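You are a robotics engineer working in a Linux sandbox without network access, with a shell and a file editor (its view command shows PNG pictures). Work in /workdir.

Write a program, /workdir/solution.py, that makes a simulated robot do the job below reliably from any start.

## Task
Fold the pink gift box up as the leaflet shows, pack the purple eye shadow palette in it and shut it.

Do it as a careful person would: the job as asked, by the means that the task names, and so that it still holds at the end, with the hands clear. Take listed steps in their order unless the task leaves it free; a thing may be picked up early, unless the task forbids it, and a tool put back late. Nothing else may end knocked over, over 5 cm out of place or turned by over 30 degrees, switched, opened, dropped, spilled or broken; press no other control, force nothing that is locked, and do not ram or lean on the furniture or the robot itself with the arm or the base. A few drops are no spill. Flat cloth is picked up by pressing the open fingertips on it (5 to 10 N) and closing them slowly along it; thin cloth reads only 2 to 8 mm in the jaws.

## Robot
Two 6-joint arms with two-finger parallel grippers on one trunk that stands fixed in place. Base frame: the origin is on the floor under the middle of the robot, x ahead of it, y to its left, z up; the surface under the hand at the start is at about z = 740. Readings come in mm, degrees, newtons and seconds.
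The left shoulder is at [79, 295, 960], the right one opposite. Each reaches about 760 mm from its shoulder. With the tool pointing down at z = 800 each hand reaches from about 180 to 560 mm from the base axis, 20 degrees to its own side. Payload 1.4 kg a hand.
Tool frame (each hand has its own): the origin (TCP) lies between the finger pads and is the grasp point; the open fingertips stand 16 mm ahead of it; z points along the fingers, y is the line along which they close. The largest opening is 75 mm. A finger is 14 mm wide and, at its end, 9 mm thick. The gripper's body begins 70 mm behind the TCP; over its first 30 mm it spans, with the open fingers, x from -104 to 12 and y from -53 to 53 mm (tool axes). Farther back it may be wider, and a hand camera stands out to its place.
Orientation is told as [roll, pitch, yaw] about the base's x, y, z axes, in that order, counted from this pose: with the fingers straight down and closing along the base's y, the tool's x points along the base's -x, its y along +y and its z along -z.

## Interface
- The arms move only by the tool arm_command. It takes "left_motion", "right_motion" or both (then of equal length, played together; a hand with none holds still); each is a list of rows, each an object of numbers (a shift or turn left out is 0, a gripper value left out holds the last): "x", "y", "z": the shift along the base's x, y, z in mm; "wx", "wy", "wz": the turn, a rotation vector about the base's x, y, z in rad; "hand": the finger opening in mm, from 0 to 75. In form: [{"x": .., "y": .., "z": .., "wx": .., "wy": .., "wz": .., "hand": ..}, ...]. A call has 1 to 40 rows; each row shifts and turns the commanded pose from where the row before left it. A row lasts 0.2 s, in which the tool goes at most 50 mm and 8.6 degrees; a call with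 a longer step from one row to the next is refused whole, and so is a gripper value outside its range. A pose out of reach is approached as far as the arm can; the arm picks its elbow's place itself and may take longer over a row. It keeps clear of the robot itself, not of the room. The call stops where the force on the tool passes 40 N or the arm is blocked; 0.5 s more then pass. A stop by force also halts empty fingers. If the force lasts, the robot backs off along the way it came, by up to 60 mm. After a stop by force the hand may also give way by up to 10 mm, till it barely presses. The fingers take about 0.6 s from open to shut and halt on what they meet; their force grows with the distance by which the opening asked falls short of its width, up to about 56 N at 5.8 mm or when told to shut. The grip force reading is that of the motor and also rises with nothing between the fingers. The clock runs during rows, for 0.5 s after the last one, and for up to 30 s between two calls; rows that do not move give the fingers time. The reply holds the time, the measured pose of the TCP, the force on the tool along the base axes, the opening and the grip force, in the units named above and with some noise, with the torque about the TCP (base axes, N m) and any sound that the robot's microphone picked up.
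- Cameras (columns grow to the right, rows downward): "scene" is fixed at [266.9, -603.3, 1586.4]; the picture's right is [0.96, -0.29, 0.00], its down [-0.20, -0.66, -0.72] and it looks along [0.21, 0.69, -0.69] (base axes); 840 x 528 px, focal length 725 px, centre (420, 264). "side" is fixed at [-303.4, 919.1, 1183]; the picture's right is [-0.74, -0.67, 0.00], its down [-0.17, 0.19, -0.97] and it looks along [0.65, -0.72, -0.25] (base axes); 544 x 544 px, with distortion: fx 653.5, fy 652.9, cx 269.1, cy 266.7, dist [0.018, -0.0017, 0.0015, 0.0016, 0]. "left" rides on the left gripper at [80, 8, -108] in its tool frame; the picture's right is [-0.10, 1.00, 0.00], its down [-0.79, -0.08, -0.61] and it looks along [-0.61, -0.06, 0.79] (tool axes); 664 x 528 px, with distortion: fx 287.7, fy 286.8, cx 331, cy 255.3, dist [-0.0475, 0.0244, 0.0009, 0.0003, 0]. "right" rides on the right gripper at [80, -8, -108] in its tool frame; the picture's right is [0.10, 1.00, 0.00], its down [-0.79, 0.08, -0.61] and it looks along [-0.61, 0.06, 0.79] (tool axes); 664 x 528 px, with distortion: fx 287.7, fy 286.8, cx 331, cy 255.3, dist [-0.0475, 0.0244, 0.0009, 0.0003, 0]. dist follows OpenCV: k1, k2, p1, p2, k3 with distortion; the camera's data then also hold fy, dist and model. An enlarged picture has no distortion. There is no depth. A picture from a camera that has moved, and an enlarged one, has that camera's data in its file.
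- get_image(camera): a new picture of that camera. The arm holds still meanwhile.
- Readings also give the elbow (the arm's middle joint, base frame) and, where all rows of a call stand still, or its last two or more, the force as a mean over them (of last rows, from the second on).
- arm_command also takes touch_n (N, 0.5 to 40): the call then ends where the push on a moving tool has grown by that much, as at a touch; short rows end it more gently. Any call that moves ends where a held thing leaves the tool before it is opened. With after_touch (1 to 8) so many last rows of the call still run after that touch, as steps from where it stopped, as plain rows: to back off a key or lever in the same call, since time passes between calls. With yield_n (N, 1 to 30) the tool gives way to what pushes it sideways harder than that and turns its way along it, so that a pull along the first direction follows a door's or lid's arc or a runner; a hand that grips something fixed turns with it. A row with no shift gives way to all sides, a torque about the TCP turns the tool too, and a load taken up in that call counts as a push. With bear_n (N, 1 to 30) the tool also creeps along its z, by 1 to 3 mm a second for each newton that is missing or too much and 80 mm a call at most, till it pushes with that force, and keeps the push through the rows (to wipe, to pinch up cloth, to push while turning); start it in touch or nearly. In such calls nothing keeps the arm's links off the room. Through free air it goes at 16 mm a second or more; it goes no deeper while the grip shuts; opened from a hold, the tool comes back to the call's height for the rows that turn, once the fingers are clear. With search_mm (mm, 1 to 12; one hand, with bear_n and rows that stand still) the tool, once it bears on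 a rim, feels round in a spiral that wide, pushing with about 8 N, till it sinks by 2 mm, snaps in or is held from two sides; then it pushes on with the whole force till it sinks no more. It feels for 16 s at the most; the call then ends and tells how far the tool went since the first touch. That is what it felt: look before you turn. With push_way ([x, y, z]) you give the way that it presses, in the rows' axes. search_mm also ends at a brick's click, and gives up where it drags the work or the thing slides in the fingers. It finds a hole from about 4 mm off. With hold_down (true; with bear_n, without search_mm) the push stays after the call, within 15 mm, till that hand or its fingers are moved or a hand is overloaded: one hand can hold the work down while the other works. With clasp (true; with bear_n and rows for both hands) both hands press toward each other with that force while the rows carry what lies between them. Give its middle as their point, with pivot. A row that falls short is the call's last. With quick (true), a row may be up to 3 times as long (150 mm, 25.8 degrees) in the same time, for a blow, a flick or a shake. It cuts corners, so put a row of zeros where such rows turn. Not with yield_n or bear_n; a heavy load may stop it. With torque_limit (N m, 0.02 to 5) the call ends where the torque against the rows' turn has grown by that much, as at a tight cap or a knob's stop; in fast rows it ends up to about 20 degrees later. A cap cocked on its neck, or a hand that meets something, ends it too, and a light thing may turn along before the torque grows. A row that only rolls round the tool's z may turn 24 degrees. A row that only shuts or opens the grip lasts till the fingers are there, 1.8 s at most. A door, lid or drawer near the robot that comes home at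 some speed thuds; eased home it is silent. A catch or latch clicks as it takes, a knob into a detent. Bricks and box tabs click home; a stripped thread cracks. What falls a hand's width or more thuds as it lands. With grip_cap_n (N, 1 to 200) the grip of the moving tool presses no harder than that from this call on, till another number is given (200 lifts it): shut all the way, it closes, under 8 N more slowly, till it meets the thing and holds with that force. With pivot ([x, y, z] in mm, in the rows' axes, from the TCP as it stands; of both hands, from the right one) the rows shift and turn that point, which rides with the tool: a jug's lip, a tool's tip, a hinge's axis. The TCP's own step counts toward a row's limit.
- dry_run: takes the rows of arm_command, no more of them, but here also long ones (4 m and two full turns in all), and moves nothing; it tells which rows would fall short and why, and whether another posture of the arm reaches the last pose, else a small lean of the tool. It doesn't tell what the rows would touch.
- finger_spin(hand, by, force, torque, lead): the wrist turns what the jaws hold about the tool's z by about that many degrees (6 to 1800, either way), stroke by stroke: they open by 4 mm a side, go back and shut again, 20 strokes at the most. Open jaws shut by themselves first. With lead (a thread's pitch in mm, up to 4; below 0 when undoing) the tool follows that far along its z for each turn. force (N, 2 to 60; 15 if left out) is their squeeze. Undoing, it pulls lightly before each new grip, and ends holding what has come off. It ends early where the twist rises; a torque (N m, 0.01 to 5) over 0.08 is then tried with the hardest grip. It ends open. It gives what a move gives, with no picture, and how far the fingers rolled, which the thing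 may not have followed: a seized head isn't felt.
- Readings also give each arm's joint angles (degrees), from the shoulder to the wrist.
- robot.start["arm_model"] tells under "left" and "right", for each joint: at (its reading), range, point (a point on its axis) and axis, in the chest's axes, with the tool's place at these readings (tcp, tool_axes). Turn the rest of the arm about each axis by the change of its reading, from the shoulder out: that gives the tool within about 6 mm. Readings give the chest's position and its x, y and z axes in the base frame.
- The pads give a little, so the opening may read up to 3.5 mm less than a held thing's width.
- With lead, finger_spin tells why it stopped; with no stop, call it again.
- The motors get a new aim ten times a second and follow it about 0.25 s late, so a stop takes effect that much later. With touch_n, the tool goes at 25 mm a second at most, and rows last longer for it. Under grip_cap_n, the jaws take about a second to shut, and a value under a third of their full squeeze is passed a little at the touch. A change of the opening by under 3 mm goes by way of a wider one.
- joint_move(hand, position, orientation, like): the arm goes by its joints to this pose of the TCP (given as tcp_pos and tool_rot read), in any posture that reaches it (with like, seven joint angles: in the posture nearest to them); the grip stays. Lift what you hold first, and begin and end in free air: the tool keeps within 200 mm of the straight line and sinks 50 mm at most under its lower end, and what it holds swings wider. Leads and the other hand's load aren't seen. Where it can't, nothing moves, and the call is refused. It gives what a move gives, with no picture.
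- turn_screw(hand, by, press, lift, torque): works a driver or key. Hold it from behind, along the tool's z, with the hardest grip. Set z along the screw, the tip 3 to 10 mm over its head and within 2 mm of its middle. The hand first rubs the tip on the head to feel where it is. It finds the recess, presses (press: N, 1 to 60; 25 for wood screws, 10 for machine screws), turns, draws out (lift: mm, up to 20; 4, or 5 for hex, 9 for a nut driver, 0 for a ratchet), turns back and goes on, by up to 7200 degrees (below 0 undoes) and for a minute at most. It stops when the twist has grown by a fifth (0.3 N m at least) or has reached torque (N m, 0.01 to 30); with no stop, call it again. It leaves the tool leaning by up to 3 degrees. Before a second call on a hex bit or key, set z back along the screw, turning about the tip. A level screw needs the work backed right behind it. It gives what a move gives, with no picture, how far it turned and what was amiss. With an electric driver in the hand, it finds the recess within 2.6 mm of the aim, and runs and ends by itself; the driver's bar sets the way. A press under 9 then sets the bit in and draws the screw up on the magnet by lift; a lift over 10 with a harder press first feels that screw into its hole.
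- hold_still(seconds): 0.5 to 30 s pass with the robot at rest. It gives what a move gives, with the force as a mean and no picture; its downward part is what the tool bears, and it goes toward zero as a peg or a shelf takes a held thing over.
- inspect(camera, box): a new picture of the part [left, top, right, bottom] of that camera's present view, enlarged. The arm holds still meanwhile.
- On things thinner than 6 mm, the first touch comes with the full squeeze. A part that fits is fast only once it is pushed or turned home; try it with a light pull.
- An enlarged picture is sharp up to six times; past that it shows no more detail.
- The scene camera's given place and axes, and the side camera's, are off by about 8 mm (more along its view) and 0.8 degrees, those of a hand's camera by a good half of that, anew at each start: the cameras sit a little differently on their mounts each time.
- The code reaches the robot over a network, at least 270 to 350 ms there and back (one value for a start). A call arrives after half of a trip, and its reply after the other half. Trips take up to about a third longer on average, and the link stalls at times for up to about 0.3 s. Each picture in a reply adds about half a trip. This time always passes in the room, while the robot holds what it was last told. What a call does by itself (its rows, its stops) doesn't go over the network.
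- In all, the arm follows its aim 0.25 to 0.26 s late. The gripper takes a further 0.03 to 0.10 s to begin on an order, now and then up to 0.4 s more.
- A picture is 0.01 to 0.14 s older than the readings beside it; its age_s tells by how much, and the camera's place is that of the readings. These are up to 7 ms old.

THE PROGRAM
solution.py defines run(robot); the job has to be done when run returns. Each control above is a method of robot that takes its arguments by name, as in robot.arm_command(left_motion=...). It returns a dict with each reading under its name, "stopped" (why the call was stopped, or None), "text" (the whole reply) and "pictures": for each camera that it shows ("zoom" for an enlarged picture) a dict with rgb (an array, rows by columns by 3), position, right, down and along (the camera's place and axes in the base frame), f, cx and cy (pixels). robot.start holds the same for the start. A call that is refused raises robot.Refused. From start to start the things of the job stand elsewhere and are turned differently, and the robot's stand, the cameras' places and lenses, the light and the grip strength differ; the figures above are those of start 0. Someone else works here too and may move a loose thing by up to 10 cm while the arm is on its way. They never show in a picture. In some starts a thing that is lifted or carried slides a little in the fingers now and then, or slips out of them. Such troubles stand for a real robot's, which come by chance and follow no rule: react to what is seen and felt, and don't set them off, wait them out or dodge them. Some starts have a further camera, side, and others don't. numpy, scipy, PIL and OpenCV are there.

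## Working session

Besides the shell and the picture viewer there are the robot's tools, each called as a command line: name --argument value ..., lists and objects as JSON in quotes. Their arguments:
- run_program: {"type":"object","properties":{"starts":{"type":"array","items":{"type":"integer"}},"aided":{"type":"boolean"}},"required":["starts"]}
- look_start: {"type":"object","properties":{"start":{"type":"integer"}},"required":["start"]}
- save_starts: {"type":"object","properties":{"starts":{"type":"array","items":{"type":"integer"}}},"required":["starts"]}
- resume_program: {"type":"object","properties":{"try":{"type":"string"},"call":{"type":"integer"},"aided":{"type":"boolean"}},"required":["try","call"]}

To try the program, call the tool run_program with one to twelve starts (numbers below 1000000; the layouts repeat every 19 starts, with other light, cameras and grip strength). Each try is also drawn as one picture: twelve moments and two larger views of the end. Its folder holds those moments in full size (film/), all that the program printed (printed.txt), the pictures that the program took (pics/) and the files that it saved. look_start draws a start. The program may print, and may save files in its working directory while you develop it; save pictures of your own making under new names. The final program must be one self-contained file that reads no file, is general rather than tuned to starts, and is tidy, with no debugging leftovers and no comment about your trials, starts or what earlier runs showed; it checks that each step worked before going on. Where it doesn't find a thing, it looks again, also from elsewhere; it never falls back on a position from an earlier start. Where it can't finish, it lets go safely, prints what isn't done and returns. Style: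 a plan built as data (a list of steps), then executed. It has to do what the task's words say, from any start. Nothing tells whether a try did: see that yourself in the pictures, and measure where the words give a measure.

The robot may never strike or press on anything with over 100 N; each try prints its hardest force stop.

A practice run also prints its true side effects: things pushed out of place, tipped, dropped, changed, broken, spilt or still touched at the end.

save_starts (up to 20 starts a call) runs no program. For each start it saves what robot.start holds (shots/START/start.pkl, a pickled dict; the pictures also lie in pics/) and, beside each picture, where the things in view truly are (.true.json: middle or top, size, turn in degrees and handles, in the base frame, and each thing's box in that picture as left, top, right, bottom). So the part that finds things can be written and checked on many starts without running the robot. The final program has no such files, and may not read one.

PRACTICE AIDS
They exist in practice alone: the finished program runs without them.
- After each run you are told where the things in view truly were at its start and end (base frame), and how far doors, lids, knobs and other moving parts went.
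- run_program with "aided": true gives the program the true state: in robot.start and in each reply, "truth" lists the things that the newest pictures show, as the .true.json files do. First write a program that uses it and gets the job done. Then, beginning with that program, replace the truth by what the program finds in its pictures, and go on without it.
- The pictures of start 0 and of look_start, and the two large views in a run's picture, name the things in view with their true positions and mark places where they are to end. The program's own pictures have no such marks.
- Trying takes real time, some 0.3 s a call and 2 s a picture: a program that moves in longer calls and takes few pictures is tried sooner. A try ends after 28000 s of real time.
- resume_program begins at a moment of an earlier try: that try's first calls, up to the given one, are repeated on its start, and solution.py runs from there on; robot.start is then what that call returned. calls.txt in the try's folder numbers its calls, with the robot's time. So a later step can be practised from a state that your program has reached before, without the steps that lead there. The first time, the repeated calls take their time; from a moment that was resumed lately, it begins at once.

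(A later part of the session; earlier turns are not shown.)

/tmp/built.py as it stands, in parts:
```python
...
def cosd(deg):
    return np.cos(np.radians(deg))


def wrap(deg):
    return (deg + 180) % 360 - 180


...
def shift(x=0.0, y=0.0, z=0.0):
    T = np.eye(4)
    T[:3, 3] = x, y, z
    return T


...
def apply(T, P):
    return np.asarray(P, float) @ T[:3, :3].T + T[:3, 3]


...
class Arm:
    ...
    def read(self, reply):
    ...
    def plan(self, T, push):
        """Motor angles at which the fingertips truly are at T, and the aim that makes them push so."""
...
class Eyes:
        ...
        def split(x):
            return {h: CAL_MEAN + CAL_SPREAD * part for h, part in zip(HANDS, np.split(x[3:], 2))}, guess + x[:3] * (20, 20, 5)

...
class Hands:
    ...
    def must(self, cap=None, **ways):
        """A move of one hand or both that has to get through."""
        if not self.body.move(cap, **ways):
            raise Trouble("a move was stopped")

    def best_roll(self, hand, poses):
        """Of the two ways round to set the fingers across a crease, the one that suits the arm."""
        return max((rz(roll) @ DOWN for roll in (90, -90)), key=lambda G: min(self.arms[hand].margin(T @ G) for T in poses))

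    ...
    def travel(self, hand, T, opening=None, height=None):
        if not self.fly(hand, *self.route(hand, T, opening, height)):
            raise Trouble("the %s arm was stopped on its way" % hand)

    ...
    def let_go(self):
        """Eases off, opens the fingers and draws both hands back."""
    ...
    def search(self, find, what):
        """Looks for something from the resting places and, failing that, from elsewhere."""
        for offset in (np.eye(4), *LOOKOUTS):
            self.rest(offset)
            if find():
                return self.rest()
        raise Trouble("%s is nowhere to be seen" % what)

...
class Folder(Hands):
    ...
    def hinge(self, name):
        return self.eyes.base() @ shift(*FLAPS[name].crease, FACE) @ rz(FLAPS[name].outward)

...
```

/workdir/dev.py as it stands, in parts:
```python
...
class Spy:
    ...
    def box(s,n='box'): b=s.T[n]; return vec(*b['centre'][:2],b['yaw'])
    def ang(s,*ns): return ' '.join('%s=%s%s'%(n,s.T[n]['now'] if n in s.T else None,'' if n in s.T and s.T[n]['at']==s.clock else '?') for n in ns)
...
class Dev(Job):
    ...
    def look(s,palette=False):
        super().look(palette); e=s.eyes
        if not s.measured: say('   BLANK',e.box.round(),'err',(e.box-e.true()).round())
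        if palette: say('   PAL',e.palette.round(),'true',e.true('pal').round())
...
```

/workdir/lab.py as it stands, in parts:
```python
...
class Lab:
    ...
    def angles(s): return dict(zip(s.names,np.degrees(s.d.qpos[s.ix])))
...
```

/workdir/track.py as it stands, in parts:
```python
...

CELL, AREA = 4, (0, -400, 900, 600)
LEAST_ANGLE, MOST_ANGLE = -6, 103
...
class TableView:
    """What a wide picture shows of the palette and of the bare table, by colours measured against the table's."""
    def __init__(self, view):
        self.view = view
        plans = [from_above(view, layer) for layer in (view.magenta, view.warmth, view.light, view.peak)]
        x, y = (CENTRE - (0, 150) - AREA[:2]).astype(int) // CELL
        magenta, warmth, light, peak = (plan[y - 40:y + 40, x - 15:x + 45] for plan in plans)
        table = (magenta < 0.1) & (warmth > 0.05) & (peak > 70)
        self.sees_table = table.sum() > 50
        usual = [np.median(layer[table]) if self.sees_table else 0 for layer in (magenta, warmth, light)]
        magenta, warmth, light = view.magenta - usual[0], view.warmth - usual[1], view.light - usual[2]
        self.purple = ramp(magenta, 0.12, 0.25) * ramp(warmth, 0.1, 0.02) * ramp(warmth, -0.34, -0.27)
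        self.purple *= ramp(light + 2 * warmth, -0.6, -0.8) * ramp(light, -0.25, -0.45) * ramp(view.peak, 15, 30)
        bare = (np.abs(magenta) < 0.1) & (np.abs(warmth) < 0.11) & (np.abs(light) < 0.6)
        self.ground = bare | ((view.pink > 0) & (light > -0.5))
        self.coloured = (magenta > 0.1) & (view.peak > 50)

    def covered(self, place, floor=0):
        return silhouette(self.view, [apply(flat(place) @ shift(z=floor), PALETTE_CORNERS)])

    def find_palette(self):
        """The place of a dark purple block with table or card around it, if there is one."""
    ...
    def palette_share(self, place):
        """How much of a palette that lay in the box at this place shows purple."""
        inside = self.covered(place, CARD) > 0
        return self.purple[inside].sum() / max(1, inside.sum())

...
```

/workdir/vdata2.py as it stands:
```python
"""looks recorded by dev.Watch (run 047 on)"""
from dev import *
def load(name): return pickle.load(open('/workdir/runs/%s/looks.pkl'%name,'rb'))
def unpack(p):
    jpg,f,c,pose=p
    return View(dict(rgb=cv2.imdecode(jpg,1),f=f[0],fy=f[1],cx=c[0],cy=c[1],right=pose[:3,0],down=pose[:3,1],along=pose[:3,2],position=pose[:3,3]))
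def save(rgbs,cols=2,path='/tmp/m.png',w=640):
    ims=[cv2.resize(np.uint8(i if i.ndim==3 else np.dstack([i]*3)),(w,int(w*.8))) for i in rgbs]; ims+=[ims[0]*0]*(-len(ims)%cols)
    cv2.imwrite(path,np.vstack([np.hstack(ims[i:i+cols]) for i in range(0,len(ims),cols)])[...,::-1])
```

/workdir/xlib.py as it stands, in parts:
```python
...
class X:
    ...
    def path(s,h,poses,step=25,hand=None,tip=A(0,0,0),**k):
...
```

View /tmp/m.png

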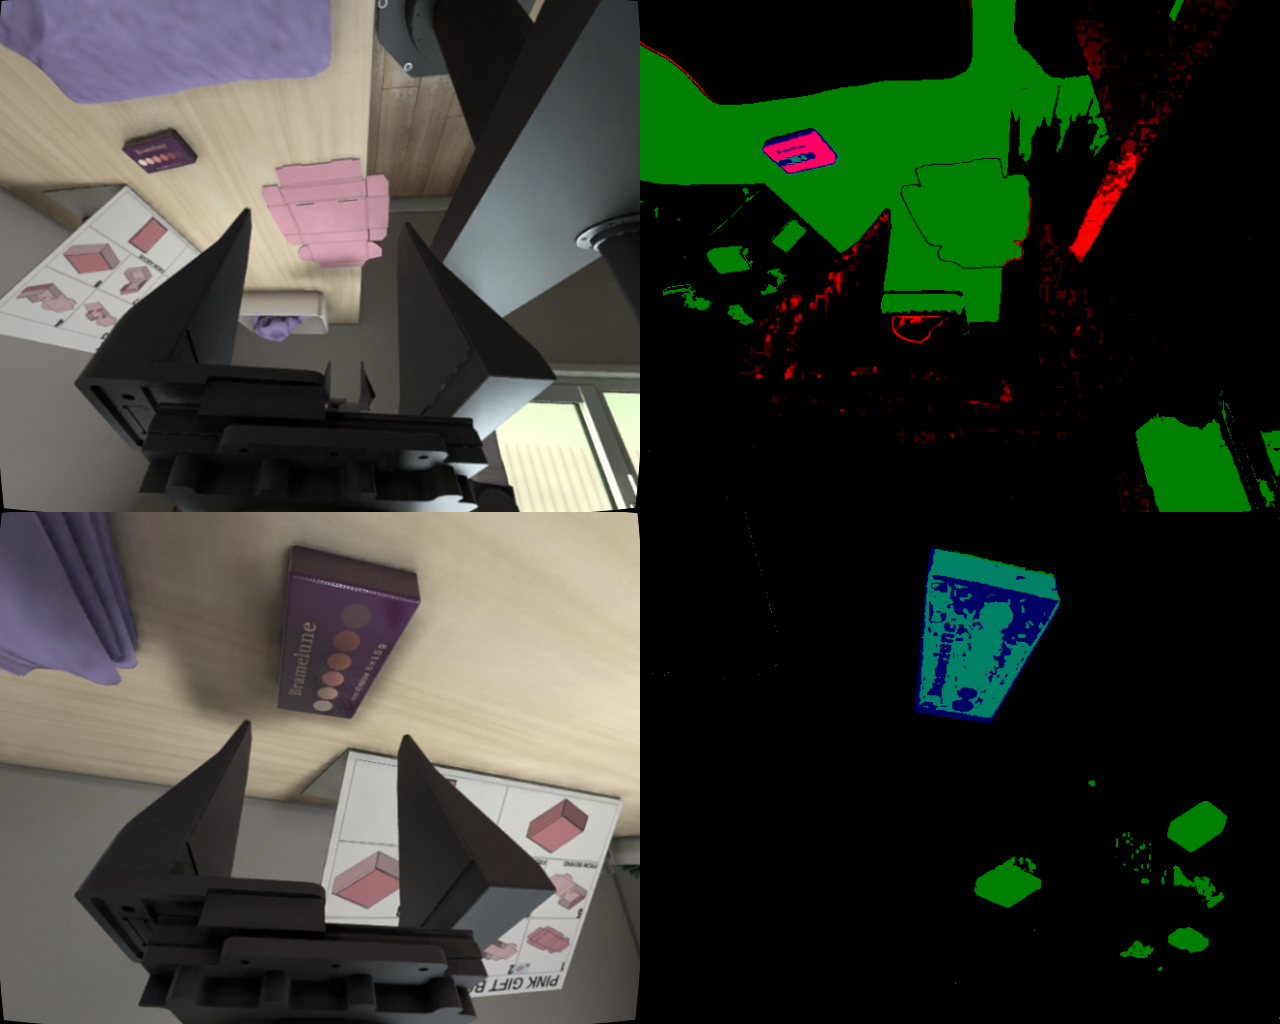

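```bash
cd /workdir && export OMP_NUM_THREADS=1 && python - <<'EOF'
import re
s=open('track.py').read()
s=s.replace('''        x, y = (CENTRE - (0, 150) - AREA[:2]).astype(int) // CELL
        magenta, warmth, light, peak = (plan[y - 40:y + 40, x - 15:x + 45] for plan in plans)
''','''        (left, right), (low, high) = (np.reshape(WORKPLACE, (2, 2)) - AREA[:2]).T // CELL
        magenta, warmth, light, peak = (plan[low:high, left:right] for plan in plans)
''').replace("CELL, AREA = 4, (0, -400, 900, 600)","CELL, AREA, WORKPLACE = 4, (0, -400, 900, 600), (290, -240, 640, 160)")
open('track.py','w').write(s)
EOF
cat > /tmp/p6.py <<'EOF'
import sys; sys.path.insert(0,'/workdir')
from vdata2 import *
import glob
for d in sorted(glob.glob('/workdir/runs/%s_start*'%sys.argv[1])):
    n=d.split('/')[-1]; out=[]
    for l in load(n):
        if l['kind']=='right' and not np.isnan(l['palette'][0]):
            v=unpack(l['views'][0]); t=TableView(v); p=t.find_palette(); m=t.covered(l['palette'])>0
            inbox=np.linalg.norm((l['palette']-l['box'])[:2])<30
            out.append('%d:%s'%(l['call'],'in %.2f'%t.palette_share(l['box']) if inbox else 'None' if p is None else '%s %.2f'%(np.r_[(p-l['palette'])[:2],wrap(2*(p-l['palette'])[2])/2].round(),t.purple[m].mean())))
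    print(n,' '.join(out))
EOF
python /tmp/p6.py 047
```

```text
047_start38 89:[5. 6. 2.] 0.62 93:[ 2.  5. -0.] 0.67 107:[4. 4. 1.] 0.65 511:[5. 4. 1.] 0.65 515:[8. 9. 1.] 0.62 531:in 0.42
047_start39 86:[2. 2. 6.] 0.64 90:[-2.  1.  2.] 0.83 96:[2. 2. 5.] 0.65 100:[ 2.  1. -1.] 0.81 106:[1. 2. 5.] 0.64 110:[2. 2. 1.] 0.80 116:[1. 3. 2.] 0.65 120:[ 1.  1. -0.] 0.82 126:[-1.  4.  0.] 0.64 130:[-3. -0.  0.] 0.81 136:[1. 2. 4.] 0.64 140:[ 2. -1.  0.] 0.80 146:[0. 1. 6.] 0.65
047_start40 86:[2. 5. 0.] 0.68 90:None 106:[4. 2. 1.] 0.68 533:[4. 3. 3.] 0.67 537:[ 6. -0.  1.] 0.74 553:in 0.45
047_start42 5:[-5.  0.  1.] 0.65 90:[1. 4. 1.] 0.65 466:[ 2.  4. -1.] 0.65 470:[-2.  2. -0.] 0.65 482:[ 3.  5. -3.] 0.65 486:[ 1. -2. -1.] 0.68 490:[-1.  0. -0.] 0.70 506:in 0.41
047_start44 76:[ 2.  4. -0.] 0.54 80:[ 1.  0. -0.] 0.48 96:[5. 8. 0.] 0.63 517:[ 6.  5. -1.] 0.61 521:[ 3. -0. -1.] 0.71 537:in 0.39
047_start47 5:[-14.  -1.   4.] 0.53 79:[ 4.  4. -2.] 0.62 83:[4. 3. 0.] 0.69 99:[ 2.  3. -1.] 0.64 439:[4. 6. 0.] 0.63 443:[ 3.  5. -0.] 0.71 459:in 0.39
047_start50 86:[ 3.  2. -2.] 0.63 477:[ 3.  4. -2.] 0.64 481:[ 2. -1.  1.] 0.77 490:[4. 6. 1.] 0.62 494:[ 2. -0.  0.] 0.75 508:in 0.43
047_start54 78:[5. 7. 4.] 0.61 82:[5. 5. 1.] 0.72 96:[3. 3. 2.] 0.67 456:[6. 6. 1.] 0.66 460:[5. 6. 1.] 0.72 475:in 0.40
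```

```bash
cd /workdir && export OMP_NUM_THREADS=1 && python - <<'EOF'
from dev import *
for name,a,b in (('047_start42',474,479),('047_start50',482,487),('047_start44',127,131),('047_start44',167,171),('047_start44',392,397),('047_start44',434,438),('047_start40',120,123)):
    log=pickle.load(open('runs/%s/log.pkl'%name,'rb')); print(name)
    h='right' if name[-2:] in('42','50') else 'left'
    for c in range(a,b):
        n,r,t=log[c]
        if 'clock' in r: print(' ',c,n,r['clock'],r[h+'_tcp_pos'],r[h+'_ft_force'],r[h+'_grip_width'],r[h+'_grasp_force'],[l[:210] for l in r['text'].split('\n') if l and not l.startswith(('left_','right_','chest','clock')) and 'joints allow' not in l and 'so far' not in l])
EOF
sed -n 1,3p runs/047_start44/calls.txt; sed -n 128,131p runs/047_start44/calls.txt | cut -c1-300
```

```text
047_start42
  474 arm_command 1355.9 [433.8, -167.4, 789.3] [4.8, 2.1, -1.9] 74.9 0.1 []
  475 arm_command 1360.0 [429.5, -168.9, 756.2] [1.2, -0.1, 0.4] 52.9 25.9 []
  476 arm_command 1362.3 [427.3, -142.4, 817.2] [-4.8, -1.4, 0.3] 22.2 0.0 ['stopped in row 8 (right hand): the held thing left the tool; the commanded pose is now the measured one']
  477 arm_command 1364.3 [428.0, -142.2, 817.9] [0.7, -0.1, 1.1] 44.5 0.1 []
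  478 arm_command 1365.9 [428.2, -142.6, 857.4] [1.0, -0.1, -1.0] 44.5 0.1 []
047_start50
  482 arm_command 1452.1 [530.3, -66.5, 791.0] [4.2, 2.6, 0.8] 75.3 0.1 []
  483 arm_command 1456.0 [530.3, -66.3, 759.5] [1.8, 1.2, 0.3] 53.2 23.1 []
  484 arm_command 1458.5 [416.3, 24.1, 818.9] [4.8, 4.5, 0.0] 29.5 0.0 ['stopped in row 8 (right hand): the held thing left the tool; the commanded pose is now the measured one']
  485 arm_command 1460.6 [416.3, 22.8, 818.0] [-0.1, -0.5, 0.2] 50.8 0.3 []
  486 arm_command 1462.2 [401.8, 24.3, 856.3] [0.6, 1.0, -0.4] 50.8 0.1 []
047_start44
  127 arm_command 287.6 [412.8, 77.7, 816.0] [-2.9, 1.7, 0.3] 75.1 0.2 []
  128 arm_command 291.2 [409.5, 75.7, 758.7] [2.5, -1.7, 18.9] 74.8 0.1 []
  129 arm_command 294.5 [408.7, 74.7, 772.1] [1.9, -1.2, -0.1] 65.9 0.0 ['stopped in row 12 (left hand): the force on the tool passed its limit at 40 N (the readings are from after the stop); the commanded pose is now the measured one']
  130 arm_command 296.4 [407.3, 74.8, 770.9] [0.2, 0.1, 1.5] 74.9 0.0 []
047_start44
  167 arm_command 381.4 [361.6, 80.9, 813.3] [-2.5, 1.6, 1.7] 74.5 0.0 []
  168 arm_command 385.1 [359.0, 80.6, 758.2] [1.1, -0.6, 21.0] 74.4 0.0 []
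  169 arm_command 392.5 [329.7, 84.4, 764.7] [2.2, 0.3, 11.2] 24.5 4.6 []
  170 hold_still 401.3 [329.5, 84.5, 764.6] [1.9, 0.2, 12.6] 24.0 3.5 []
047_start44
  392 arm_command 1058.0 [311.3, 213.4, 766.3] [0.0, 0.3, 1.4] 75.1 0.1 []
  393 arm_command 1060.2 [309.7, 213.5, 757.2] [1.5, -0.3, 18.5] 74.9 0.1 []
  394 arm_command 1062.0 [310.6, 211.6, 759.0] [-1.1, 0.2, 1.5] 66.9 0.0 ['stopped in row 3 (left hand): the force on the tool passed its limit at 40 N (the readings are from after the stop); the commanded pose is now the measured one']
  395 arm_command 1070.1 [311.0, 213.8, 756.5] [-3.7, 0.7, 23.5] 62.7 15.8 []
  396 arm_command 1073.4 [321.5, 213.3, 763.6] [-3.6, -0.8, 22.2] 58.8 12.7 []
047_start44
  434 arm_command 1198.2 [462.8, 198.0, 755.6] [1.4, -0.1, 15.8] 65.3 7.3 []
  435 arm_command 1200.2 [462.4, 197.4, 754.0] [2.8, 0.0, 21.7] 62.0 11.3 []
  436 arm_command 1204.9 [437.8, 199.7, 776.8] [3.1, 0.8, 1.6] 22.0 0.5 ['stopped in row 16 (left hand): the arm was blocked (hand on something outside); the commanded pose is now the measured one']
  437 arm_command 1206.6 [447.1, 196.4, 786.6] [0.7, 0.0, 4.6] 74.6 0.1 []
047_start40
  120 arm_command 256.9 [419.3, 68.6, 758.6] [2.8, -0.5, 22.3] 66.4 11.4 []
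  121 arm_command 262.4 [384.0, 79.6, 768.8] [4.1, -1.4, 12.2] 31.5 0.0 []
  122 arm_command 263.5 [393.9, 74.7, 782.2] [-0.8, 0.6, 1.4] 30.6 0.1 ['stopped in row 1 (left hand): the force on the tool passed its limit at 40 N (the readings are from after the stop); the commanded pose is now the measured one']
1 4.0 s arm_command
2 8.9 s arm_command
3 9.2 s get_image
128 291.2 s arm_command
129 294.5 s arm_command
130 296.4 s arm_command
131 297.9 s arm_command
```

```bash
cd /workdir && sed -n 98,160p runs/047_start40/say.txt | cut -c1-150; sed -n 72,100p runs/047_start50/say.txt | cut -c1-170; for s in 38 40 42 44 47 50 54; do echo $s $(grep " step " runs/047_start$s/say.txt | cut -d' ' -f3- | uniq -c | awk '{printf "%s ",$1}') moves $(grep -c " move " runs/047_start$s/say.txt); done
```

```text
   333 clinch [-3.  1.  7.] tilt 0 F [0. 0. 0.] w 9.5 g 4 inner=100.8 top=79.3 front=89.6
   334 clinch [-6.  1.  9.] tilt -0 F [ 0. -0. -0.] w 13.7 g 0 inner=99.6 top=79.3 front=89.4
   FIT 340 t=930 q 0.99 [376.  50.  -4.] err [0.6 1.7 1. ] front 89/89, top 86/79, inner 90/100, fearR 82/90
340 step roll the front wall over the ears and click it home
   NOTE 345 ['heard: click, click']
   345 press [-10.   2.  45.] tilt -1 F [ -1.   1. -24.] w 0.1 g 33 inner=89.4 top=89.7 front=89.6
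   FIT 350 t=956 q 0.99 [376.  49.  -4.] err [0.8 1.3 0.9] front 90/89, inner 91/89
350 step crease the left wing
   354 shut [-3.  1.  1.] tilt -1 F [  0.  -1. -25.] w 70.6 g 14 wingL=1.6
   355 roll [-26.  -0.   5.] tilt 12 F [  1.  -1. -20.] w 17.0 g 0 wingL=0.3
   FIT 360 t=993 q 0.99 [381.  47.  -6.] err [0.9 1.  0.2] wingL 0/0
360 step crease the left wing
   NOTE 363 ['stopped in row 3 (left hand): the force on the tool passed its limit at 40 N (the readings are from after the stop); the commanded']
   364 shut [ 1.  3. -0.] tilt -2 F [  1.  -2. -22.] w 61.2 g 14 wingL=0.2
   365 roll [-12.   2.   7.] tilt 15 F [  0.  -2. -19.] w 31.9 g 0 wingL=0.3
   FIT 370 t=1029 q 0.99 [383.  46.  -6.] err [0.2 1.3 0.5] wingL 1/0
370 step crease the left wing
   374 shut [3. 0. 1.] tilt -1 F [  0.  -1. -23.] w 61.9 g 13 wingL=1.6
   375 roll [-10.  -0.   7.] tilt 15 F [  0.  -1. -19.] w 32.4 g 0 wingL=0.3
   FIT 380 t=1064 q 0.99 [384.  46.  -7.] err [-0.2  0.9  0.2] wingL -0/0
380 step crease the left wing
   NOTE 383 ['stopped in row 3 (left hand): the force on the tool passed its limit at 40 N (the readings are from after the stop); the commanded']
   384 shut [2. 2. 0.] tilt -1 F [  1.  -2. -23.] w 60.7 g 14 wingL=0.6
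   385 roll [-10.   1.   7.] tilt 15 F [  0.  -1. -19.] w 32.0 g 0 wingL=0.3
   FIT 390 t=1099 q 0.99 [385.  45.  -7.] err [0.4 1.8 0.9] wingL 1/0
390 step crease the left wing
   394 shut [1. 1. 1.] tilt -1 F [  0.  -1. -24.] w 64.6 g 13 wingL=2.3
   395 roll [ 1. -0. 12.] tilt 17 F [  0.  -1. -22.] w 60.3 g 13 wingL=38.3
   FIT 400 t=1134 q 0.99 [384.  45.  -7.] err [0.9 1.2 1. ] wingL 14/14
400 step crease the left wing
   NOTE 403 ['stopped in row 3 (left hand): the force on the tool passed its limit at 40 N (the readings are from after the stop); the commanded']
   404 shut [ 2. -0. -1.] tilt -1 F [  1.  -1. -23.] w 63.2 g 14 wingL=13.9
   405 roll [-12.  -1.  15.] tilt 33 F [ -1.  -1. -20.] w 32.5 g 0 wingL=109.2
   FIT 410 t=1171 q 0.99 [384.  44.  -7.] err [0.5 1.4 0.8] wingL 59/59
410 step crease the left wing
   413 over [-23.   1.   7.] tilt 22 F [ -2.  -1. -14.] w 18.8 g 0 wingL=152.7
   FIT 420 t=1204 q 0.99 [383.  44.  -7.] err [-0.   0.9  0.8] wingL 90/91
420 step crease the right wing
   424 shut [ 1. -3.  1.] tilt -1 F [ -0.   1. -21.] w 67.5 g 9 wingR=1.0
   425 roll [-15.  -3.   6.] tilt 14 F [ -1.   2. -20.] w 34.7 g 0 wingR=0.3
   FIT 430 t=1234 q 0.99 [381.  44.  -6.] err [1.1 1.3 0.8] wingR 0/0
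430 step crease the right wing
   434 shut [ 1. -1.  1.] tilt -0 F [ -1.   0. -21.] w 64.8 g 9 wingR=3.3
   435 roll [-1. -2. 12.] tilt 18 F [ -2.   1. -18.] w 60.7 g 12 wingR=38.8
   FIT 440 t=1263 q 0.99 [381.  44.  -6.] err [0.5 1.5 1. ] wingR 11/14
440 step crease the right wing
   444 shut [ 2. -2.  1.] tilt -1 F [ -0.   0. -21.] w 66.1 g 9 wingR=16.3
   NOTE 445 ['stopped in row 16 (left hand): the arm was blocked; the commanded pose is now the measured one']
   445 roll [-11.  -1.  21.] tilt 35 F [0. 0. 0.] w 2.7 g 4 wingR=139.7
   FIT 450 t=1293 q 0.99 [395.  43.  -6.] err [0.9 0.9 0.4] wingR 85/85
450 move [376.  50.  -5.]
   FIT 459 t=1316 q 0.98 [377.  50.  -4.] err [0.4 0.1 0.6] 
459 step crease the right wing
   NOTE 462 ['stopped in row 7 (left hand): the force on the tool passed its limit at 40 N (the readings are from after the stop); the commanded']
462 TROUBLE a move was stopped
   FIT 467 t=1333 q 0.98 [377.  49.  -4.] err [ 0.4 -0.6  0.2] wingR 85/85
467 step crease the right wing
   470 over [-31.  -6.   8.] tilt 21 F [ -2.   1. -13.] w 20.6 g 0 wingR=160.9
   FIT 477 t=1367 q 0.98 [378.  50.  -3.] err [ 0.4 -0.2  0.3] wingR 94/94
477 step crease the flap
   481 shut [-1. -1.  1.] tilt -2 F [  1.   0. -24.] w 73.0 g 14 flap=1.0
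   482 roll [-4.  0. 12.] tilt 16 F [  0.  -0. -19.] w 68.0 g 13 flap=39.5
   NOTE 483 ["left hand out of reach, approached as far as the arm can: row 1 (row 1: the arm can't take that pose from this posture; short by 0"]
   267 up [-29.   4. 106.] tilt -55 F [-2. -0. -0.] w 54.1 g 0 inner=25.7 fL=88.6 fR=88.6 top=5.2 front=86.4
   FIT 274 t=796 q 0.99 [369. 108. -13.] err [0.3 0.5 0.1] front 49/48, top 10/1, inner 10/19
274 move [376.  50.  -5.]
   FIT 283 t=820 q 0.98 [377.  52.  -5.] err [0.2 1.8 0.7] top 10/1, inner 10/19
283 step crease the top of the front wall
   289 pinch [25. -8. 34.] tilt -25 F [ 1. -0. -1.] w 2.2 g 60 inner=1.3 top=7.7 front=56.0
   NOTE 290 ['stopped in row 8 (right hand): the force on the tool passed its limit at 40 N (the readings are from after the stop); the commande']
290 TROUBLE a move was stopped
   FIT 295 t=846 q 0.96 [378.  41.  -9.] err [0.1 0.7 0.5] front 49/38, top 10/38, inner 16/8
295 step crease the top of the front wall
   301 pinch [32. -7. 30.] tilt -22 F [-0. -0.  1.] w 1.8 g 60 inner=3.7 top=28.7 front=36.0
   302 bent 118 [ 59. -12.  13.] tilt 33 F [  1.  -0. -15.] w 1.9 g 60 inner=9.6 top=100.4 front=18.5
   FIT 308 t=883 q 0.99 [377.  42.  -9.] err [ 1.   0.4 -0.2] front 32/31, inner 13/7
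308 step roll the front wall over the ears and click it home
   313 curl [-7.  1. 42.] tilt -51 F [-5. -0. -0.] w 40.4 g 2 inner=11.9 fL=97.0 fR=98.3 sL=78.0 sR=77.2 top=59.1 front=84.3
   314 curl [-14.   3.  37.] tilt -16 F [  0.  -0. -11.] w 33.6 g 1 inner=28.1 fL=99.9 fR=103.7 sL=87.2 sR=87.8 top=72.7 front=90.0
   317 curl [ 1. -1.  2.] tilt 3 F [-1. -1. -3.] w 29.8 g 4 inner=56.2 fL=89.5 fR=89.5 sL=90.1 sR=90.1 top=97.6 front=88.7
   318 clinch [-4.  1.  4.] tilt 1 F [-0. -0.  0.] w 20.9 g 6 inner=82.1 top=81.8 front=89.7
   319 clinch [-5.  1.  5.] tilt 0 F [0. 0. 0.] w 16.1 g 0 inner=105.9 top=70.9 front=89.5
   320 clinch [-5.  1.  6.] tilt 0 F [-0.  0. -0.] w 9.1 g 4 inner=106.4 top=73.8 front=89.8
   321 clinch [-3. -1.  6.] tilt 0 F [0. 0. 1.] w 8.4 g 35 inner=106.3 top=74.0 front=89.8
   322 clinch [-4. -0.  8.] tilt -0 F [-0.  0. -0.] w 8.9 g 33 inner=101.3 top=79.2 front=89.6
   323 clinch [-4.  0.  7.] tilt -0 F [0. 0. 0.] w 8.7 g 30 inner=100.4 top=80.1 front=89.6
   NOTE 324 ['heard: click, click']
   324 clinch [-5.  1.  8.] tilt -0 F [-0.  0. -0.] w 8.7 g 28 inner=99.3 top=81.3 front=89.6
   325 clinch [-5. -0.  8.] tilt -0 F [-0. -0.  0.] w 13.0 g 0 inner=97.6 top=81.3 front=89.4
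   FIT 331 t=946 q 0.99 [377.  44.  -8.] err [1.  0.8 0.1] front 88/89, inner 90/98, fearR 82/90
331 step roll the front wall over the ears and click it home
   336 press [-7.  1. 44.] tilt -0 F [  1.  -0. -23.] w 0.2 g 46 inner=88.7 top=90.3 front=89.6
38 2 1 1 3 6 1 1 1 1 2 1 1 2 3 3 3 1 1 1 1 moves 6
40 2 1 1 3 4 1 1 1 1 2 1 1 2 7 5 3 1 1 1 1 moves 8
42 2 1 3 3 1 1 1 1 2 1 1 2 3 4 4 1 1 2 1 moves 5
44 1 1 1 9 3 1 1 1 1 2 1 1 2 3 3 3 1 1 1 1 moves 11
47 1 1 1 4 3 1 1 1 1 1 1 1 2 3 3 3 1 1 1 1 moves 6
50 2 1 3 4 1 1 1 1 2 1 2 2 4 4 3 1 1 2 1 moves 6
54 1 1 1 3 3 1 1 1 1 2 1 1 2 3 3 3 1 1 1 1 moves 5
```

```bash
cd /workdir && cat > /tmp/st.py <<'EOF'
import glob,re,sys
rows=[]
for f in sorted(sum((glob.glob('/workdir/runs/%s_start*/say.txt'%r) for r in sys.argv[1:]),[])):
    L=open(f).read().split('\n')
    for i,l in enumerate(L):
        if ' shut [' in l:
            nxt=[x for x in L[i+1:i+3] if ' roll [' in x]
            m=re.search(r'shut \[(.*?)\] tilt (\S+) F \[(.*?)\] w (\S+) g (\S+) (\w+)=(\S+)',l)
            if not nxt: print(f,l); continue
            r=re.search(r'roll \[(.*?)\] tilt (\S+) F \[(.*?)\] w (\S+) g (\S+) (\w+)=(\S+)',nxt[0])
            a=float(m[7].rstrip('?')); b=float(r[7].rstrip('?'))
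            rows.append((f.split('/')[-2][4:],m[6],a,b,m[1],m[2],m[4],m[5],r[4],'STOP' if 'NOTE' in L[i-1] else ''))
first=[r for r in rows if r[2]<5 and r[1]!='inner']
print(len(first),'first strokes, fail',sum(r[3]<25 for r in first))
for r in first:
    if r[3]<30: print(*r)
import collections
print(collections.Counter((r[1],r[3]>25) for r in first))
print('stop',collections.Counter((r[9],r[3]>25) for r in first))
ok=[r for r in first if r[3]>25]; print('ok angles',sorted(r[2] for r in ok)); print('ok g',sorted(int(r[7]) for r in ok)); print('ok w',sorted(float(r[6]) for r in ok))
second=[r for r in rows if r[2]>=5 and r[1]!='inner']
print(len(second),'second strokes'); 
for r in second:
    if r[3]<80: print(*r)
EOF
python /tmp/st.py 046 047
```

```text
86 first strokes, fail 22
start19 wingL 1.1 10.3 -2. -3. -2. -2 63.3 16 20.8 
start19 wingR 3.2 5.2  3. -0. -1. -0 64.0 9 36.9 
start20 sR 0.9 11.5 12. -3.  2. -1 66.6 11 59.2 
start22 wingR 0.4 1.5  4. -3.  1. -1 64.3 12 33.3 STOP
start24 sR 1.1 7.8 10. -2.  0. -1 67.4 12 42.3 
start24 wingR 1.8 7.6  3. -1.  0. -1 66.9 14 50.0 
start38 sR 0.9 0.1 11. -2.  1. -1 63.8 9 35.5 
start38 sR 0.2 0.1 10. -3.  1. -2 67.7 9 42.9 
start38 sR 0.1 3.4 10. -3.  1. -2 67.8 10 49.5 
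start38 wingL 0.6 6.3  1.  1. -0. -2 62.3 10 45.7 STOP
start40 wingL 1.6 0.3 -3.  1.  1. -1 70.6 14 17.0 
start40 wingL 0.2 0.3  1.  3. -0. -2 61.2 14 31.9 STOP
start40 wingL 1.6 0.3 3. 0. 1. -1 61.9 13 32.4 
start40 wingL 0.6 0.3 2. 2. 0. -1 60.7 14 32.0 STOP
start40 wingR 1.0 0.3  1. -3.  1. -1 67.5 9 34.7 
start42 wingR 1.9 0.2  4. -5. -1. -0 66.1 14 29.5 
start42 flap 3.0 3.1  2. -3.  0. -0 60.2 14 33.3 
start44 sR 1.8 0.6 15. -4.  1. -0 62.5 12 16.9 
start50 sR 0.2 12.2 10. -0.  2. -2 67.2 13 44.3 
start50 sL 0.1 3.3 13. -1.  1. -2 64.9 10 42.4 
start50 wingR 2.4 1.6 2. 0. 1. -1 66.3 13 40.7 
start54 sR 1.0 6.8 12. -1. -0. -1 63.8 10 46.6 
Counter({('sL', True): 15, ('flap', True): 14, ('wingL', True): 12, ('wingR', True): 12, ('sR', True): 11, ('sR', False): 8, ('wingL', False): 6, ('wingR', False): 6, ('flap', False): 1, ('sL', False): 1})
stop Counter({('', True): 56, ('', False): 18, ('STOP', True): 8, ('STOP', False): 4})
ok angles [0.1, 0.2, 0.2, 0.3, 0.3, 0.3, 0.4, 0.4, 0.5, 0.5, 0.6, 0.6, 0.6, 0.6, 0.7, 0.7, 0.8, 0.9, 0.9, 0.9, 0.9, 1.0, 1.0, 1.0, 1.0, 1.0, 1.1, 1.1, 1.1, 1.1, 1.2, 1.2, 1.2, 1.2, 1.3, 1.4, 1.4, 1.4, 1.5, 1.5, 1.5, 1.5, 1.5, 1.6, 1.7, 1.7, 1.8, 1.8, 1.8, 2.0, 2.1, 2.1, 2.2, 2.2, 2.2, 2.3, 2.5, 2.5, 3.3, 3.5, 3.6, 3.9, 3.9, 4.1]
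ok g [9, 9, 9, 9, 9, 9, 9, 9, 9, 9, 9, 9, 10, 10, 10, 10, 10, 10, 10, 10, 10, 10, 10, 10, 11, 11, 11, 11, 11, 11, 11, 12, 12, 12, 12, 12, 13, 13, 13, 13, 13, 13, 13, 14, 14, 14, 14, 14, 14, 14, 14, 15, 15, 15, 15, 15, 15, 15, 15, 15, 16, 16, 16, 16]
ok w [59.8, 61.3, 62.0, 62.1, 62.1, 62.4, 62.5, 62.5, 62.7, 62.7, 62.9, 63.1, 63.4, 63.8, 63.9, 64.2, 64.3, 64.6, 64.6, 64.6, 64.8, 65.0, 65.1, 65.5, 65.5, 65.6, 65.7, 65.8, 65.9, 65.9, 65.9, 66.1, 66.1, 66.2, 66.2, 66.3, 66.4, 66.4, 66.4, 66.5, 66.5, 66.8, 66.8, 66.8, 66.8, 66.8, 66.9, 66.9, 67.1, 67.5, 67.5, 67.7, 67.7, 67.7, 67.8, 68.4, 68.7, 69.0, 69.1, 69.1, 70.1, 70.6, 70.8, 73.0]
73 second strokes
start19 sL 14.6 64.8 14.  2.  1. -1 60.8 9 32.8 
start20 wingR 13.8 57.3 14. -3.  2. -1 56.7 12 19.8 
start22 wingR 16.6 65.9  5. -3.  2. -1 63.6 10 19.4 
start25 sR 14.6 63.0 10. -3.  1. -1 64.0 10 33.3 
start26 wingR 14.8 78.4  4. -1. -1. -1 69.8 12 20.3 
start27 wingR 15.8 53.1 11. -6.  1. 0 60.8 11 21.2 
start34 wingR 15.0 60.1  3. -4.  1. -1 69.8 11 29.8 
start38 sL 13.8 69.9 11.  2.  1. -1 63.6 14 36.0 
start38 wingR 14.8 67.3  4. -2.  1. -1 66.9 9 21.4 
start44 wingR 14.3 57.3  7. -2.  0. -1 62.0 11 22.0 
```

```bash
cd /workdir && echo "047_start44 126" > resume.txt && cat > solution.py <<'EOF'
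import sys; sys.path.insert(0,'/workdir')
from dev import *
def crease(self,name,rest,to,P=(20,15),seg=.8,cap=200,hand='left'):
    H, width = self.hinge(name), FLAPS[name].width
    anchor = max(-50, width * cosd(rest) - 76)
    G = self.best_roll(hand, [H @ shift(anchor + 30, 0, FACE) @ ry(-tilt) for tilt in (0, 20)])
    def draw(angle, clear=0, time=0):
        tilt = np.interp(angle - min(rest, 65), (0, 35), (3, 20))
        foot = -FACE * ray(angle + 90) - (anchor, 0, FACE)
        contact = min(width, -(foot @ ray(tilt + 90)) / (ray(angle) @ ray(tilt + 90)))
        opening = min(75, max((foot + r * ray(angle)) @ ray(tilt) for r in (contact, width)) - FINGER + clear)
        at = apply(H, (anchor + 2 + np.interp(angle, (90, 160), (0, 0.25)) * (opening + 6), 0, FACE))
        T = H @ shift(anchor, 0, FACE) @ ry(-tilt) @ shift(FINGER + opening / 2) @ G
        push = H[:3, :3] @ vec(-1, 0, -np.interp(angle, (50, 75), P))
        return Way(T, push, opening=round(opening), at=at, time=time)
    start, back = draw(rest, 14), rest
    self.travel(hand, shift(z=width + 8) @ start.T, start.opening)
    self.must(cap, **{hand: [Way(start.T, speed=50), start]})
    ways=[start, draw(rest, time=1)] + [draw(angle, time=seg) for angle in np.linspace(rest, 153, 7)[1:4]]
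    ok=self.go(hand,*ways); r=self.body.reply
    print(P,seg,cap,'ok' if ok else r['stopped'][:40],r['left_grip_width'],r['left_ft_force'],self.body.robot.ang(name),[w.opening for w in ways],self.eyes.box.round())
    if ok:
        self.go(hand, *[draw(angle, time=0.4) for angle in np.linspace(to, back, 4)[1:]], draw(back, 12, 0.4))
        self.go(hand, Way(draw(back, 12).T, speed=100))
        self.fly(hand, Way(draw(back, 12).T @ shift(z=-48), speed=100))
    else: self.let_go()
    self.look()
@session
def run(job):
    for k in [dict(cap=20),dict(seg=1.6),dict(P=(16,13)),dict(cap=7.9),dict(),dict(cap=20),dict(seg=1.6),dict(P=(16,13)),dict()]:
        crease(job,'sideR',job.eyes.angles['sideR'],100,**k)
EOF
```

```text
(no output)
```

resume_program --try "047_start44" --call 126 --aided true

```text
start 44: the program ran to its end; ended at 472 s after 79 calls; force stops 2, the hardest at 40 N; side effects: none; picture: runs/048_start44/film.png
truly, at the start (base frame, mm): pink gift box middle [334.0, 159.0, 741.0], turned -1.0 degrees; purple eye shadow palette middle [238.0, -63.0, 749.0], turned -179.0 degrees; pink gift box inside top [334.0, 161.0, 743.0], turned -1.0 degrees; pink gift box inner wall middle [332.0, 32.0, 741.0], turned to 0.0 degrees (shut 90.0, open 0.0); pink gift box wall top middle [332.0, 56.0, 741.0], turned to -0.0 degrees (shut 90.0, open 0.0); pink gift box left front ear middle [235.0, 80.0, 741.0], turned to -0.0 degrees (shut 90.0, open 0.0); pink gift box front wall middle [333.0, 81.0, 741.0], turned to -0.0 degrees (shut 90.0, open 0.0); pink gift box left side middle [235.0, 160.0, 741.0], turned to -0.0 degrees (shut 90.0, open 0.0); pink gift box back wall middle [335.0, 237.0, 741.0], turned to -0.0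 degrees (shut 90.0, open 0.0); pink gift box right front ear middle [431.0, 78.0, 741.0], turned to -0.0 degrees (shut 90.0, open 0.0); pink gift box lid middle [335.0, 310.0, 741.0], turned to -0.0 degrees (shut 90.0, open 0.0); pink gift box left back ear middle [237.0, 238.0, 741.0], turned to 0.0 degrees (shut 90.0, open 0.0); pink gift box left lid wing middle [248.0, 314.0, 741.0], turned to 0.0 degrees (shut 90.0, open 0.0); pink gift box lid flap middle [336.0, 379.0, 741.0], turned to 0.0 degrees (shut 90.0, open 0.0); pink gift box right lid wing middle [423.0, 312.0, 741.0], turned to 0.0 degrees (shut 90.0, open 0.0); pink gift box right back ear middle [432.0, 236.0, 741.0], turned to 0.0 degrees (shut 90.0, open 0.0)
truly, at the end (base frame, mm): pink gift box middle [332.0, 95.0, 741.0], turned -6.0 degrees; purple eye shadow palette middle [509.0, -146.0, 749.0], turned 83.0 degrees; pink gift box inside top [332.0, 97.0, 743.0], turned -6.0 degrees; pink gift box lid flap middle [355.0, 314.0, 742.0], turned to 0.0 degrees (shut 90.0, open 0.0); pink gift box lid middle [348.0, 245.0, 742.0], turned to -0.1 degrees (shut 90.0, open 0.0); folded lilac t-shirt middle [369.0, -384.0, 769.0], turned -89.0 degrees; pink gift box left lid wing middle [261.0, 257.0, 742.0], turned to 0.2 degrees (shut 90.0, open 0.0); pink gift box right lid wing middle [435.0, 239.0, 742.0], turned to 0.3 degrees (shut 90.0, open 0.0); folded lilac t-shirt middle [386.0, -379.0, 749.0], turned -91.0 degrees; pink gift box right back ear middle [426.0, 163.0, 761.0], turned to 0.3 degrees (shut 90.0, open 0.0); pink gift box back wall middle [340.0, 173.0, 742.0], turned to 0.1 degrees (shut 90.0, open 0.0); pink gift box left back ear middle [243.0, 182.0, 742.0], turned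 to 0.4 degrees (shut 90.0, open 0.0); pink gift box right side middle [418.0, 86.0, 761.0], turned to 63.1 degrees (shut 90.0, open 0.0); lilac t-shirt middle [448.0, 598.0, 788.0]; pink gift box left side middle [235.0, 105.0, 742.0], turned to 0.4 degrees (shut 90.0, open 0.0); white washing basket middle [425.0, 590.0, 785.0], turned 180.0 degrees
truly, parts that move: pink gift box inner wall turns from 90 (shut) to 0 (open) degrees: 0 at the start, 0 to 0 on the way, -0 at the end; pink gift box wall top turns from 90 (shut) to 0 (open) degrees: -0 at the start, -0 to -0 on the way, -0 at the end; pink gift box left front ear turns from 90 (shut) to 0 (open) degrees: -0 at the start, -0 to 0.3 on the way, 0.3 at the end; pink gift box front wall turns from 90 (shut) to 0 (open) degrees: -0 at the start, -0 to 0.2 on the way, 0 at the end; pink gift box left side turns from 90 (shut) to 0 (open) degrees: -0 at the start, -0 to 0.4 on the way, 0.4 at the end; pink gift box back wall turns from 90 (shut) to 0 (open) degrees: -0 at the start, -0 to 0.4 on the way, 0.1 at the end; pink gift box right front ear turns from 90 (shut) to 0 (open) degrees: -0 at the start, -0 to -0 on the way, -0 at the end; pink gift box lid turns from 90 (shut) to 0 (open) degrees: -0 at the start, -0.2 to 0.1 on the way, -0.1 at the end
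(20, 15) 0.8 20 ok 46.0 [2.1, 0.4, 11.8] sideR=100.8 [75, 71, 65, 57, 45] [338.  94.  -6.]
(20, 15) 1.6 200 ok 42.9 [5.9, -1.0, 9.9] sideR=105.6 [75, 65, 59, 52, 42] [338.  98.  -5.]
(16, 13) 0.8 200 ok 44.0 [4.1, -0.9, 11.2] sideR=104.5 [75, 65, 59, 52, 42] [337.  98.  -5.]
(20, 15) 0.8 7.9 ok 43.6 [2.7, -0.9, 13.4] sideR=106.9 [75, 65, 59, 52, 42] [336.  98.  -5.]
(20, 15) 0.8 200 ok 44.5 [4.5, -0.8, 11.3] sideR=103.1 [75, 65, 59, 52, 42] [335.  97.  -5.]
(20, 15) 0.8 20 ok 43.9 [3.1, -3.5, 10.9] sideR=105.0 [75, 65, 59, 52, 42] [333.  97.  -5.]
(20, 15) 1.6 200 ok 42.4 [4.5, -0.2, 11.1] sideR=107.6 [75, 65, 59, 52, 42] [332.  96.  -5.]
(16, 13) 0.8 200 stopped in row 7 (left hand): the force  63.2 [1.0, -0.7, 0.0] sideR=65.6 [75, 65, 59, 52, 42] [331.  96.  -5.]
(20, 15) 0.8 200 stopped in row 7 (left hand): the force  63.4 [1.1, -0.9, 1.4] sideR=65.1 [75, 65, 59, 52, 42] [330.  96.  -5.]
```

```bash
cd /workdir && python - <<'EOF'
s=open('solution.py').read()
i=s.index('    for k in [')
s=s[:i]+'''    for k in [dict(cap=20),dict(cap=7.9),dict(),dict(cap=12)]*5:
        crease(job,'sideR',job.eyes.angles['sideR'],100,**k)
'''
s=s.replace("np.linspace(rest, 153, 7)[1:4]","np.linspace(rest, 150, 7)[1:3]").replace(",[w.opening for w in ways]","")
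open('solution.py','w').write(s)
EOF
```

```text
(no output)
```

resume_program --try "047_start44" --call 126 --aided true

```text
start 44: the program ran to its end; ended at 714 s after 180 calls; force stops 0; side effects: none; picture: runs/049_start44/film.png
truly, at the start (base frame, mm): pink gift box middle [334.0, 159.0, 741.0], turned -1.0 degrees; purple eye shadow palette middle [238.0, -63.0, 749.0], turned -179.0 degrees; pink gift box inside top [334.0, 161.0, 743.0], turned -1.0 degrees; pink gift box inner wall middle [332.0, 32.0, 741.0], turned to 0.0 degrees (shut 90.0, open 0.0); pink gift box wall top middle [332.0, 56.0, 741.0], turned to -0.0 degrees (shut 90.0, open 0.0); pink gift box left front ear middle [235.0, 80.0, 741.0], turned to -0.0 degrees (shut 90.0, open 0.0); pink gift box front wall middle [333.0, 81.0, 741.0], turned to -0.0 degrees (shut 90.0, open 0.0); pink gift box left side middle [235.0, 160.0, 741.0], turned to -0.0 degrees (shut 90.0, open 0.0); pink gift box back wall middle [335.0, 237.0, 741.0], turned to -0.0 degrees (shut 90.0, open 0.0); pink gift box right front ear middle [431.0, 78.0, 741.0], turned to -0.0 degrees (shut 90.0, open 0.0); pink gift box lid middle [335.0, 310.0, 741.0], turned to -0.0 degrees (shut 90.0, open 0.0); pink gift box left back ear middle [237.0, 238.0, 741.0], turned to 0.0 degrees (shut 90.0, open 0.0); pink gift box left lid wing middle [248.0, 314.0, 741.0], turned to 0.0 degrees (shut 90.0, open 0.0); pink gift box lid flap middle [336.0, 379.0, 741.0], turned to 0.0 degrees (shut 90.0, open 0.0); pink gift box right lid wing middle [423.0, 312.0, 741.0], turned to 0.0 degrees (shut 90.0, open 0.0); pink gift box right back ear middle [432.0, 236.0, 741.0], turned to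 0.0 degrees (shut 90.0, open 0.0)
truly, at the end (base frame, mm): pink gift box middle [326.0, 93.0, 741.0], turned -6.0 degrees; purple eye shadow palette middle [509.0, -146.0, 749.0], turned 83.0 degrees; pink gift box inside top [326.0, 94.0, 743.0], turned -6.0 degrees; pink gift box lid flap middle [350.0, 311.0, 742.0], turned to -0.0 degrees (shut 90.0, open 0.0); pink gift box lid middle [343.0, 243.0, 742.0], turned to -0.0 degrees (shut 90.0, open 0.0); folded lilac t-shirt middle [369.0, -384.0, 769.0], turned -89.0 degrees; pink gift box left lid wing middle [256.0, 255.0, 742.0], turned to 0.1 degrees (shut 90.0, open 0.0); pink gift box right lid wing middle [430.0, 236.0, 742.0], turned to 0.3 degrees (shut 90.0, open 0.0); folded lilac t-shirt middle [386.0, -379.0, 749.0], turned -91.0 degrees; pink gift box right back ear middle [420.0, 160.0, 761.0], turned to 0.3 degrees (shut 90.0, open 0.0); pink gift box back wall middle [335.0, 170.0, 742.0], turned to 0.1 degrees (shut 90.0, open 0.0); pink gift box left back ear middle [237.0, 180.0, 742.0], turned to 0.3 degrees (shut 90.0, open 0.0); pink gift box right side middle [412.0, 83.0, 761.0], turned to 63.1 degrees (shut 90.0, open 0.0); lilac t-shirt middle [448.0, 598.0, 788.0]; pink gift box inner wall middle [312.0, -34.0, 742.0], turned to -0.0 degrees (shut 90.0, open 0.0); white washing basket middle [425.0, 590.0, 785.0], turned 180.0 degrees
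truly, parts that move: pink gift box inner wall turns from 90 (shut) to 0 (open) degrees: 0 at the start, 0 to 0 on the way, -0 at the end; pink gift box wall top turns from 90 (shut) to 0 (open) degrees: -0 at the start, -0 to -0 on the way, 0 at the end; pink gift box left front ear turns from 90 (shut) to 0 (open) degrees: -0 at the start, -0 to 0.3 on the way, 0.3 at the end; pink gift box front wall turns from 90 (shut) to 0 (open) degrees: -0 at the start, -0 to 0.2 on the way, -0 at the end; pink gift box left side turns from 90 (shut) to 0 (open) degrees: -0 at the start, -0 to 0.4 on the way, 0.3 at the end; pink gift box back wall turns from 90 (shut) to 0 (open) degrees: -0 at the start, -0 to 0.3 on the way, 0.1 at the end; pink gift box right front ear turns from 90 (shut) to 0 (open) degrees: -0 at the start, -0 to -0 on the way, -0 at the end; pink gift box lid turns from 90 (shut) to 0 (open) degrees: -0 at the start, -0.1 to -0 on the way, -0 at the end
(20, 15) 0.8 20 ok 56.3 [2.0, -1.3, 13.7] sideR=87.1 [338.  94.  -6.]
(20, 15) 0.8 7.9 ok 52.3 [2.2, -1.5, 12.3] sideR=93.4 [339.  99.  -5.]
(20, 15) 0.8 200 ok 53.6 [4.7, -2.0, 10.7] sideR=90.5 [339.  98.  -5.]
(20, 15) 0.8 12 ok 54.4 [4.0, -1.1, 10.0] sideR=89.5 [338.  98.  -5.]
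(20, 15) 0.8 20 ok 53.4 [2.9, -1.5, 12.1] sideR=90.5 [338.  98.  -5.]
(20, 15) 0.8 7.9 ok 53.1 [2.6, -1.0, 11.1] sideR=91.7 [338.  97.  -5.]
(20, 15) 0.8 200 ok 53.4 [4.3, -2.7, 10.0] sideR=90.5 [337.  97.  -5.]
(20, 15) 0.8 12 ok 53.2 [2.3, -0.6, 10.3] sideR=92.5 [336.  97.  -5.]
(20, 15) 0.8 20 ok 53.7 [4.7, -1.8, 11.3] sideR=90.9 [336.  97.  -5.]
(20, 15) 0.8 7.9 ok 52.8 [4.4, -2.6, 9.6] sideR=89.2 [336.  96.  -5.]
(20, 15) 0.8 200 ok 53.3 [3.4, -1.7, 11.0] sideR=90.7 [335.  97.  -5.]
(20, 15) 0.8 12 ok 54.5 [2.0, 0.7, 10.7] sideR=88.1 [335.  96.  -5.]
(20, 15) 0.8 20 ok 53.2 [2.1, -1.6, 9.9] sideR=91.8 [333.  96.  -5.]
(20, 15) 0.8 7.9 ok 53.1 [3.4, -0.1, 9.9] sideR=90.7 [331.  95.  -5.]
(20, 15) 0.8 200 ok 53.6 [4.4, -1.0, 8.3] sideR=90.0 [331.  95.  -5.]
(20, 15) 0.8 12 ok 54.3 [1.8, -0.5, 8.6] sideR=89.1 [329.  94.  -5.]
(20, 15) 0.8 20 ok 53.1 [3.8, -1.4, 9.1] sideR=88.3 [328.  95.  -5.]
(20, 15) 0.8 7.9 ok 52.4 [1.0, 1.0, 8.1] sideR=90.2 [327.  95.  -5.]
(20, 15) 0.8 200 ok 53.7 [5.4, -2.2, 9.7] sideR=89.4 [325.  94.  -6.]
(20, 15) 0.8 12 ok 53.9 [1.6, 0.6, 8.4] sideR=85.8 [324.  94.  -6.]
```

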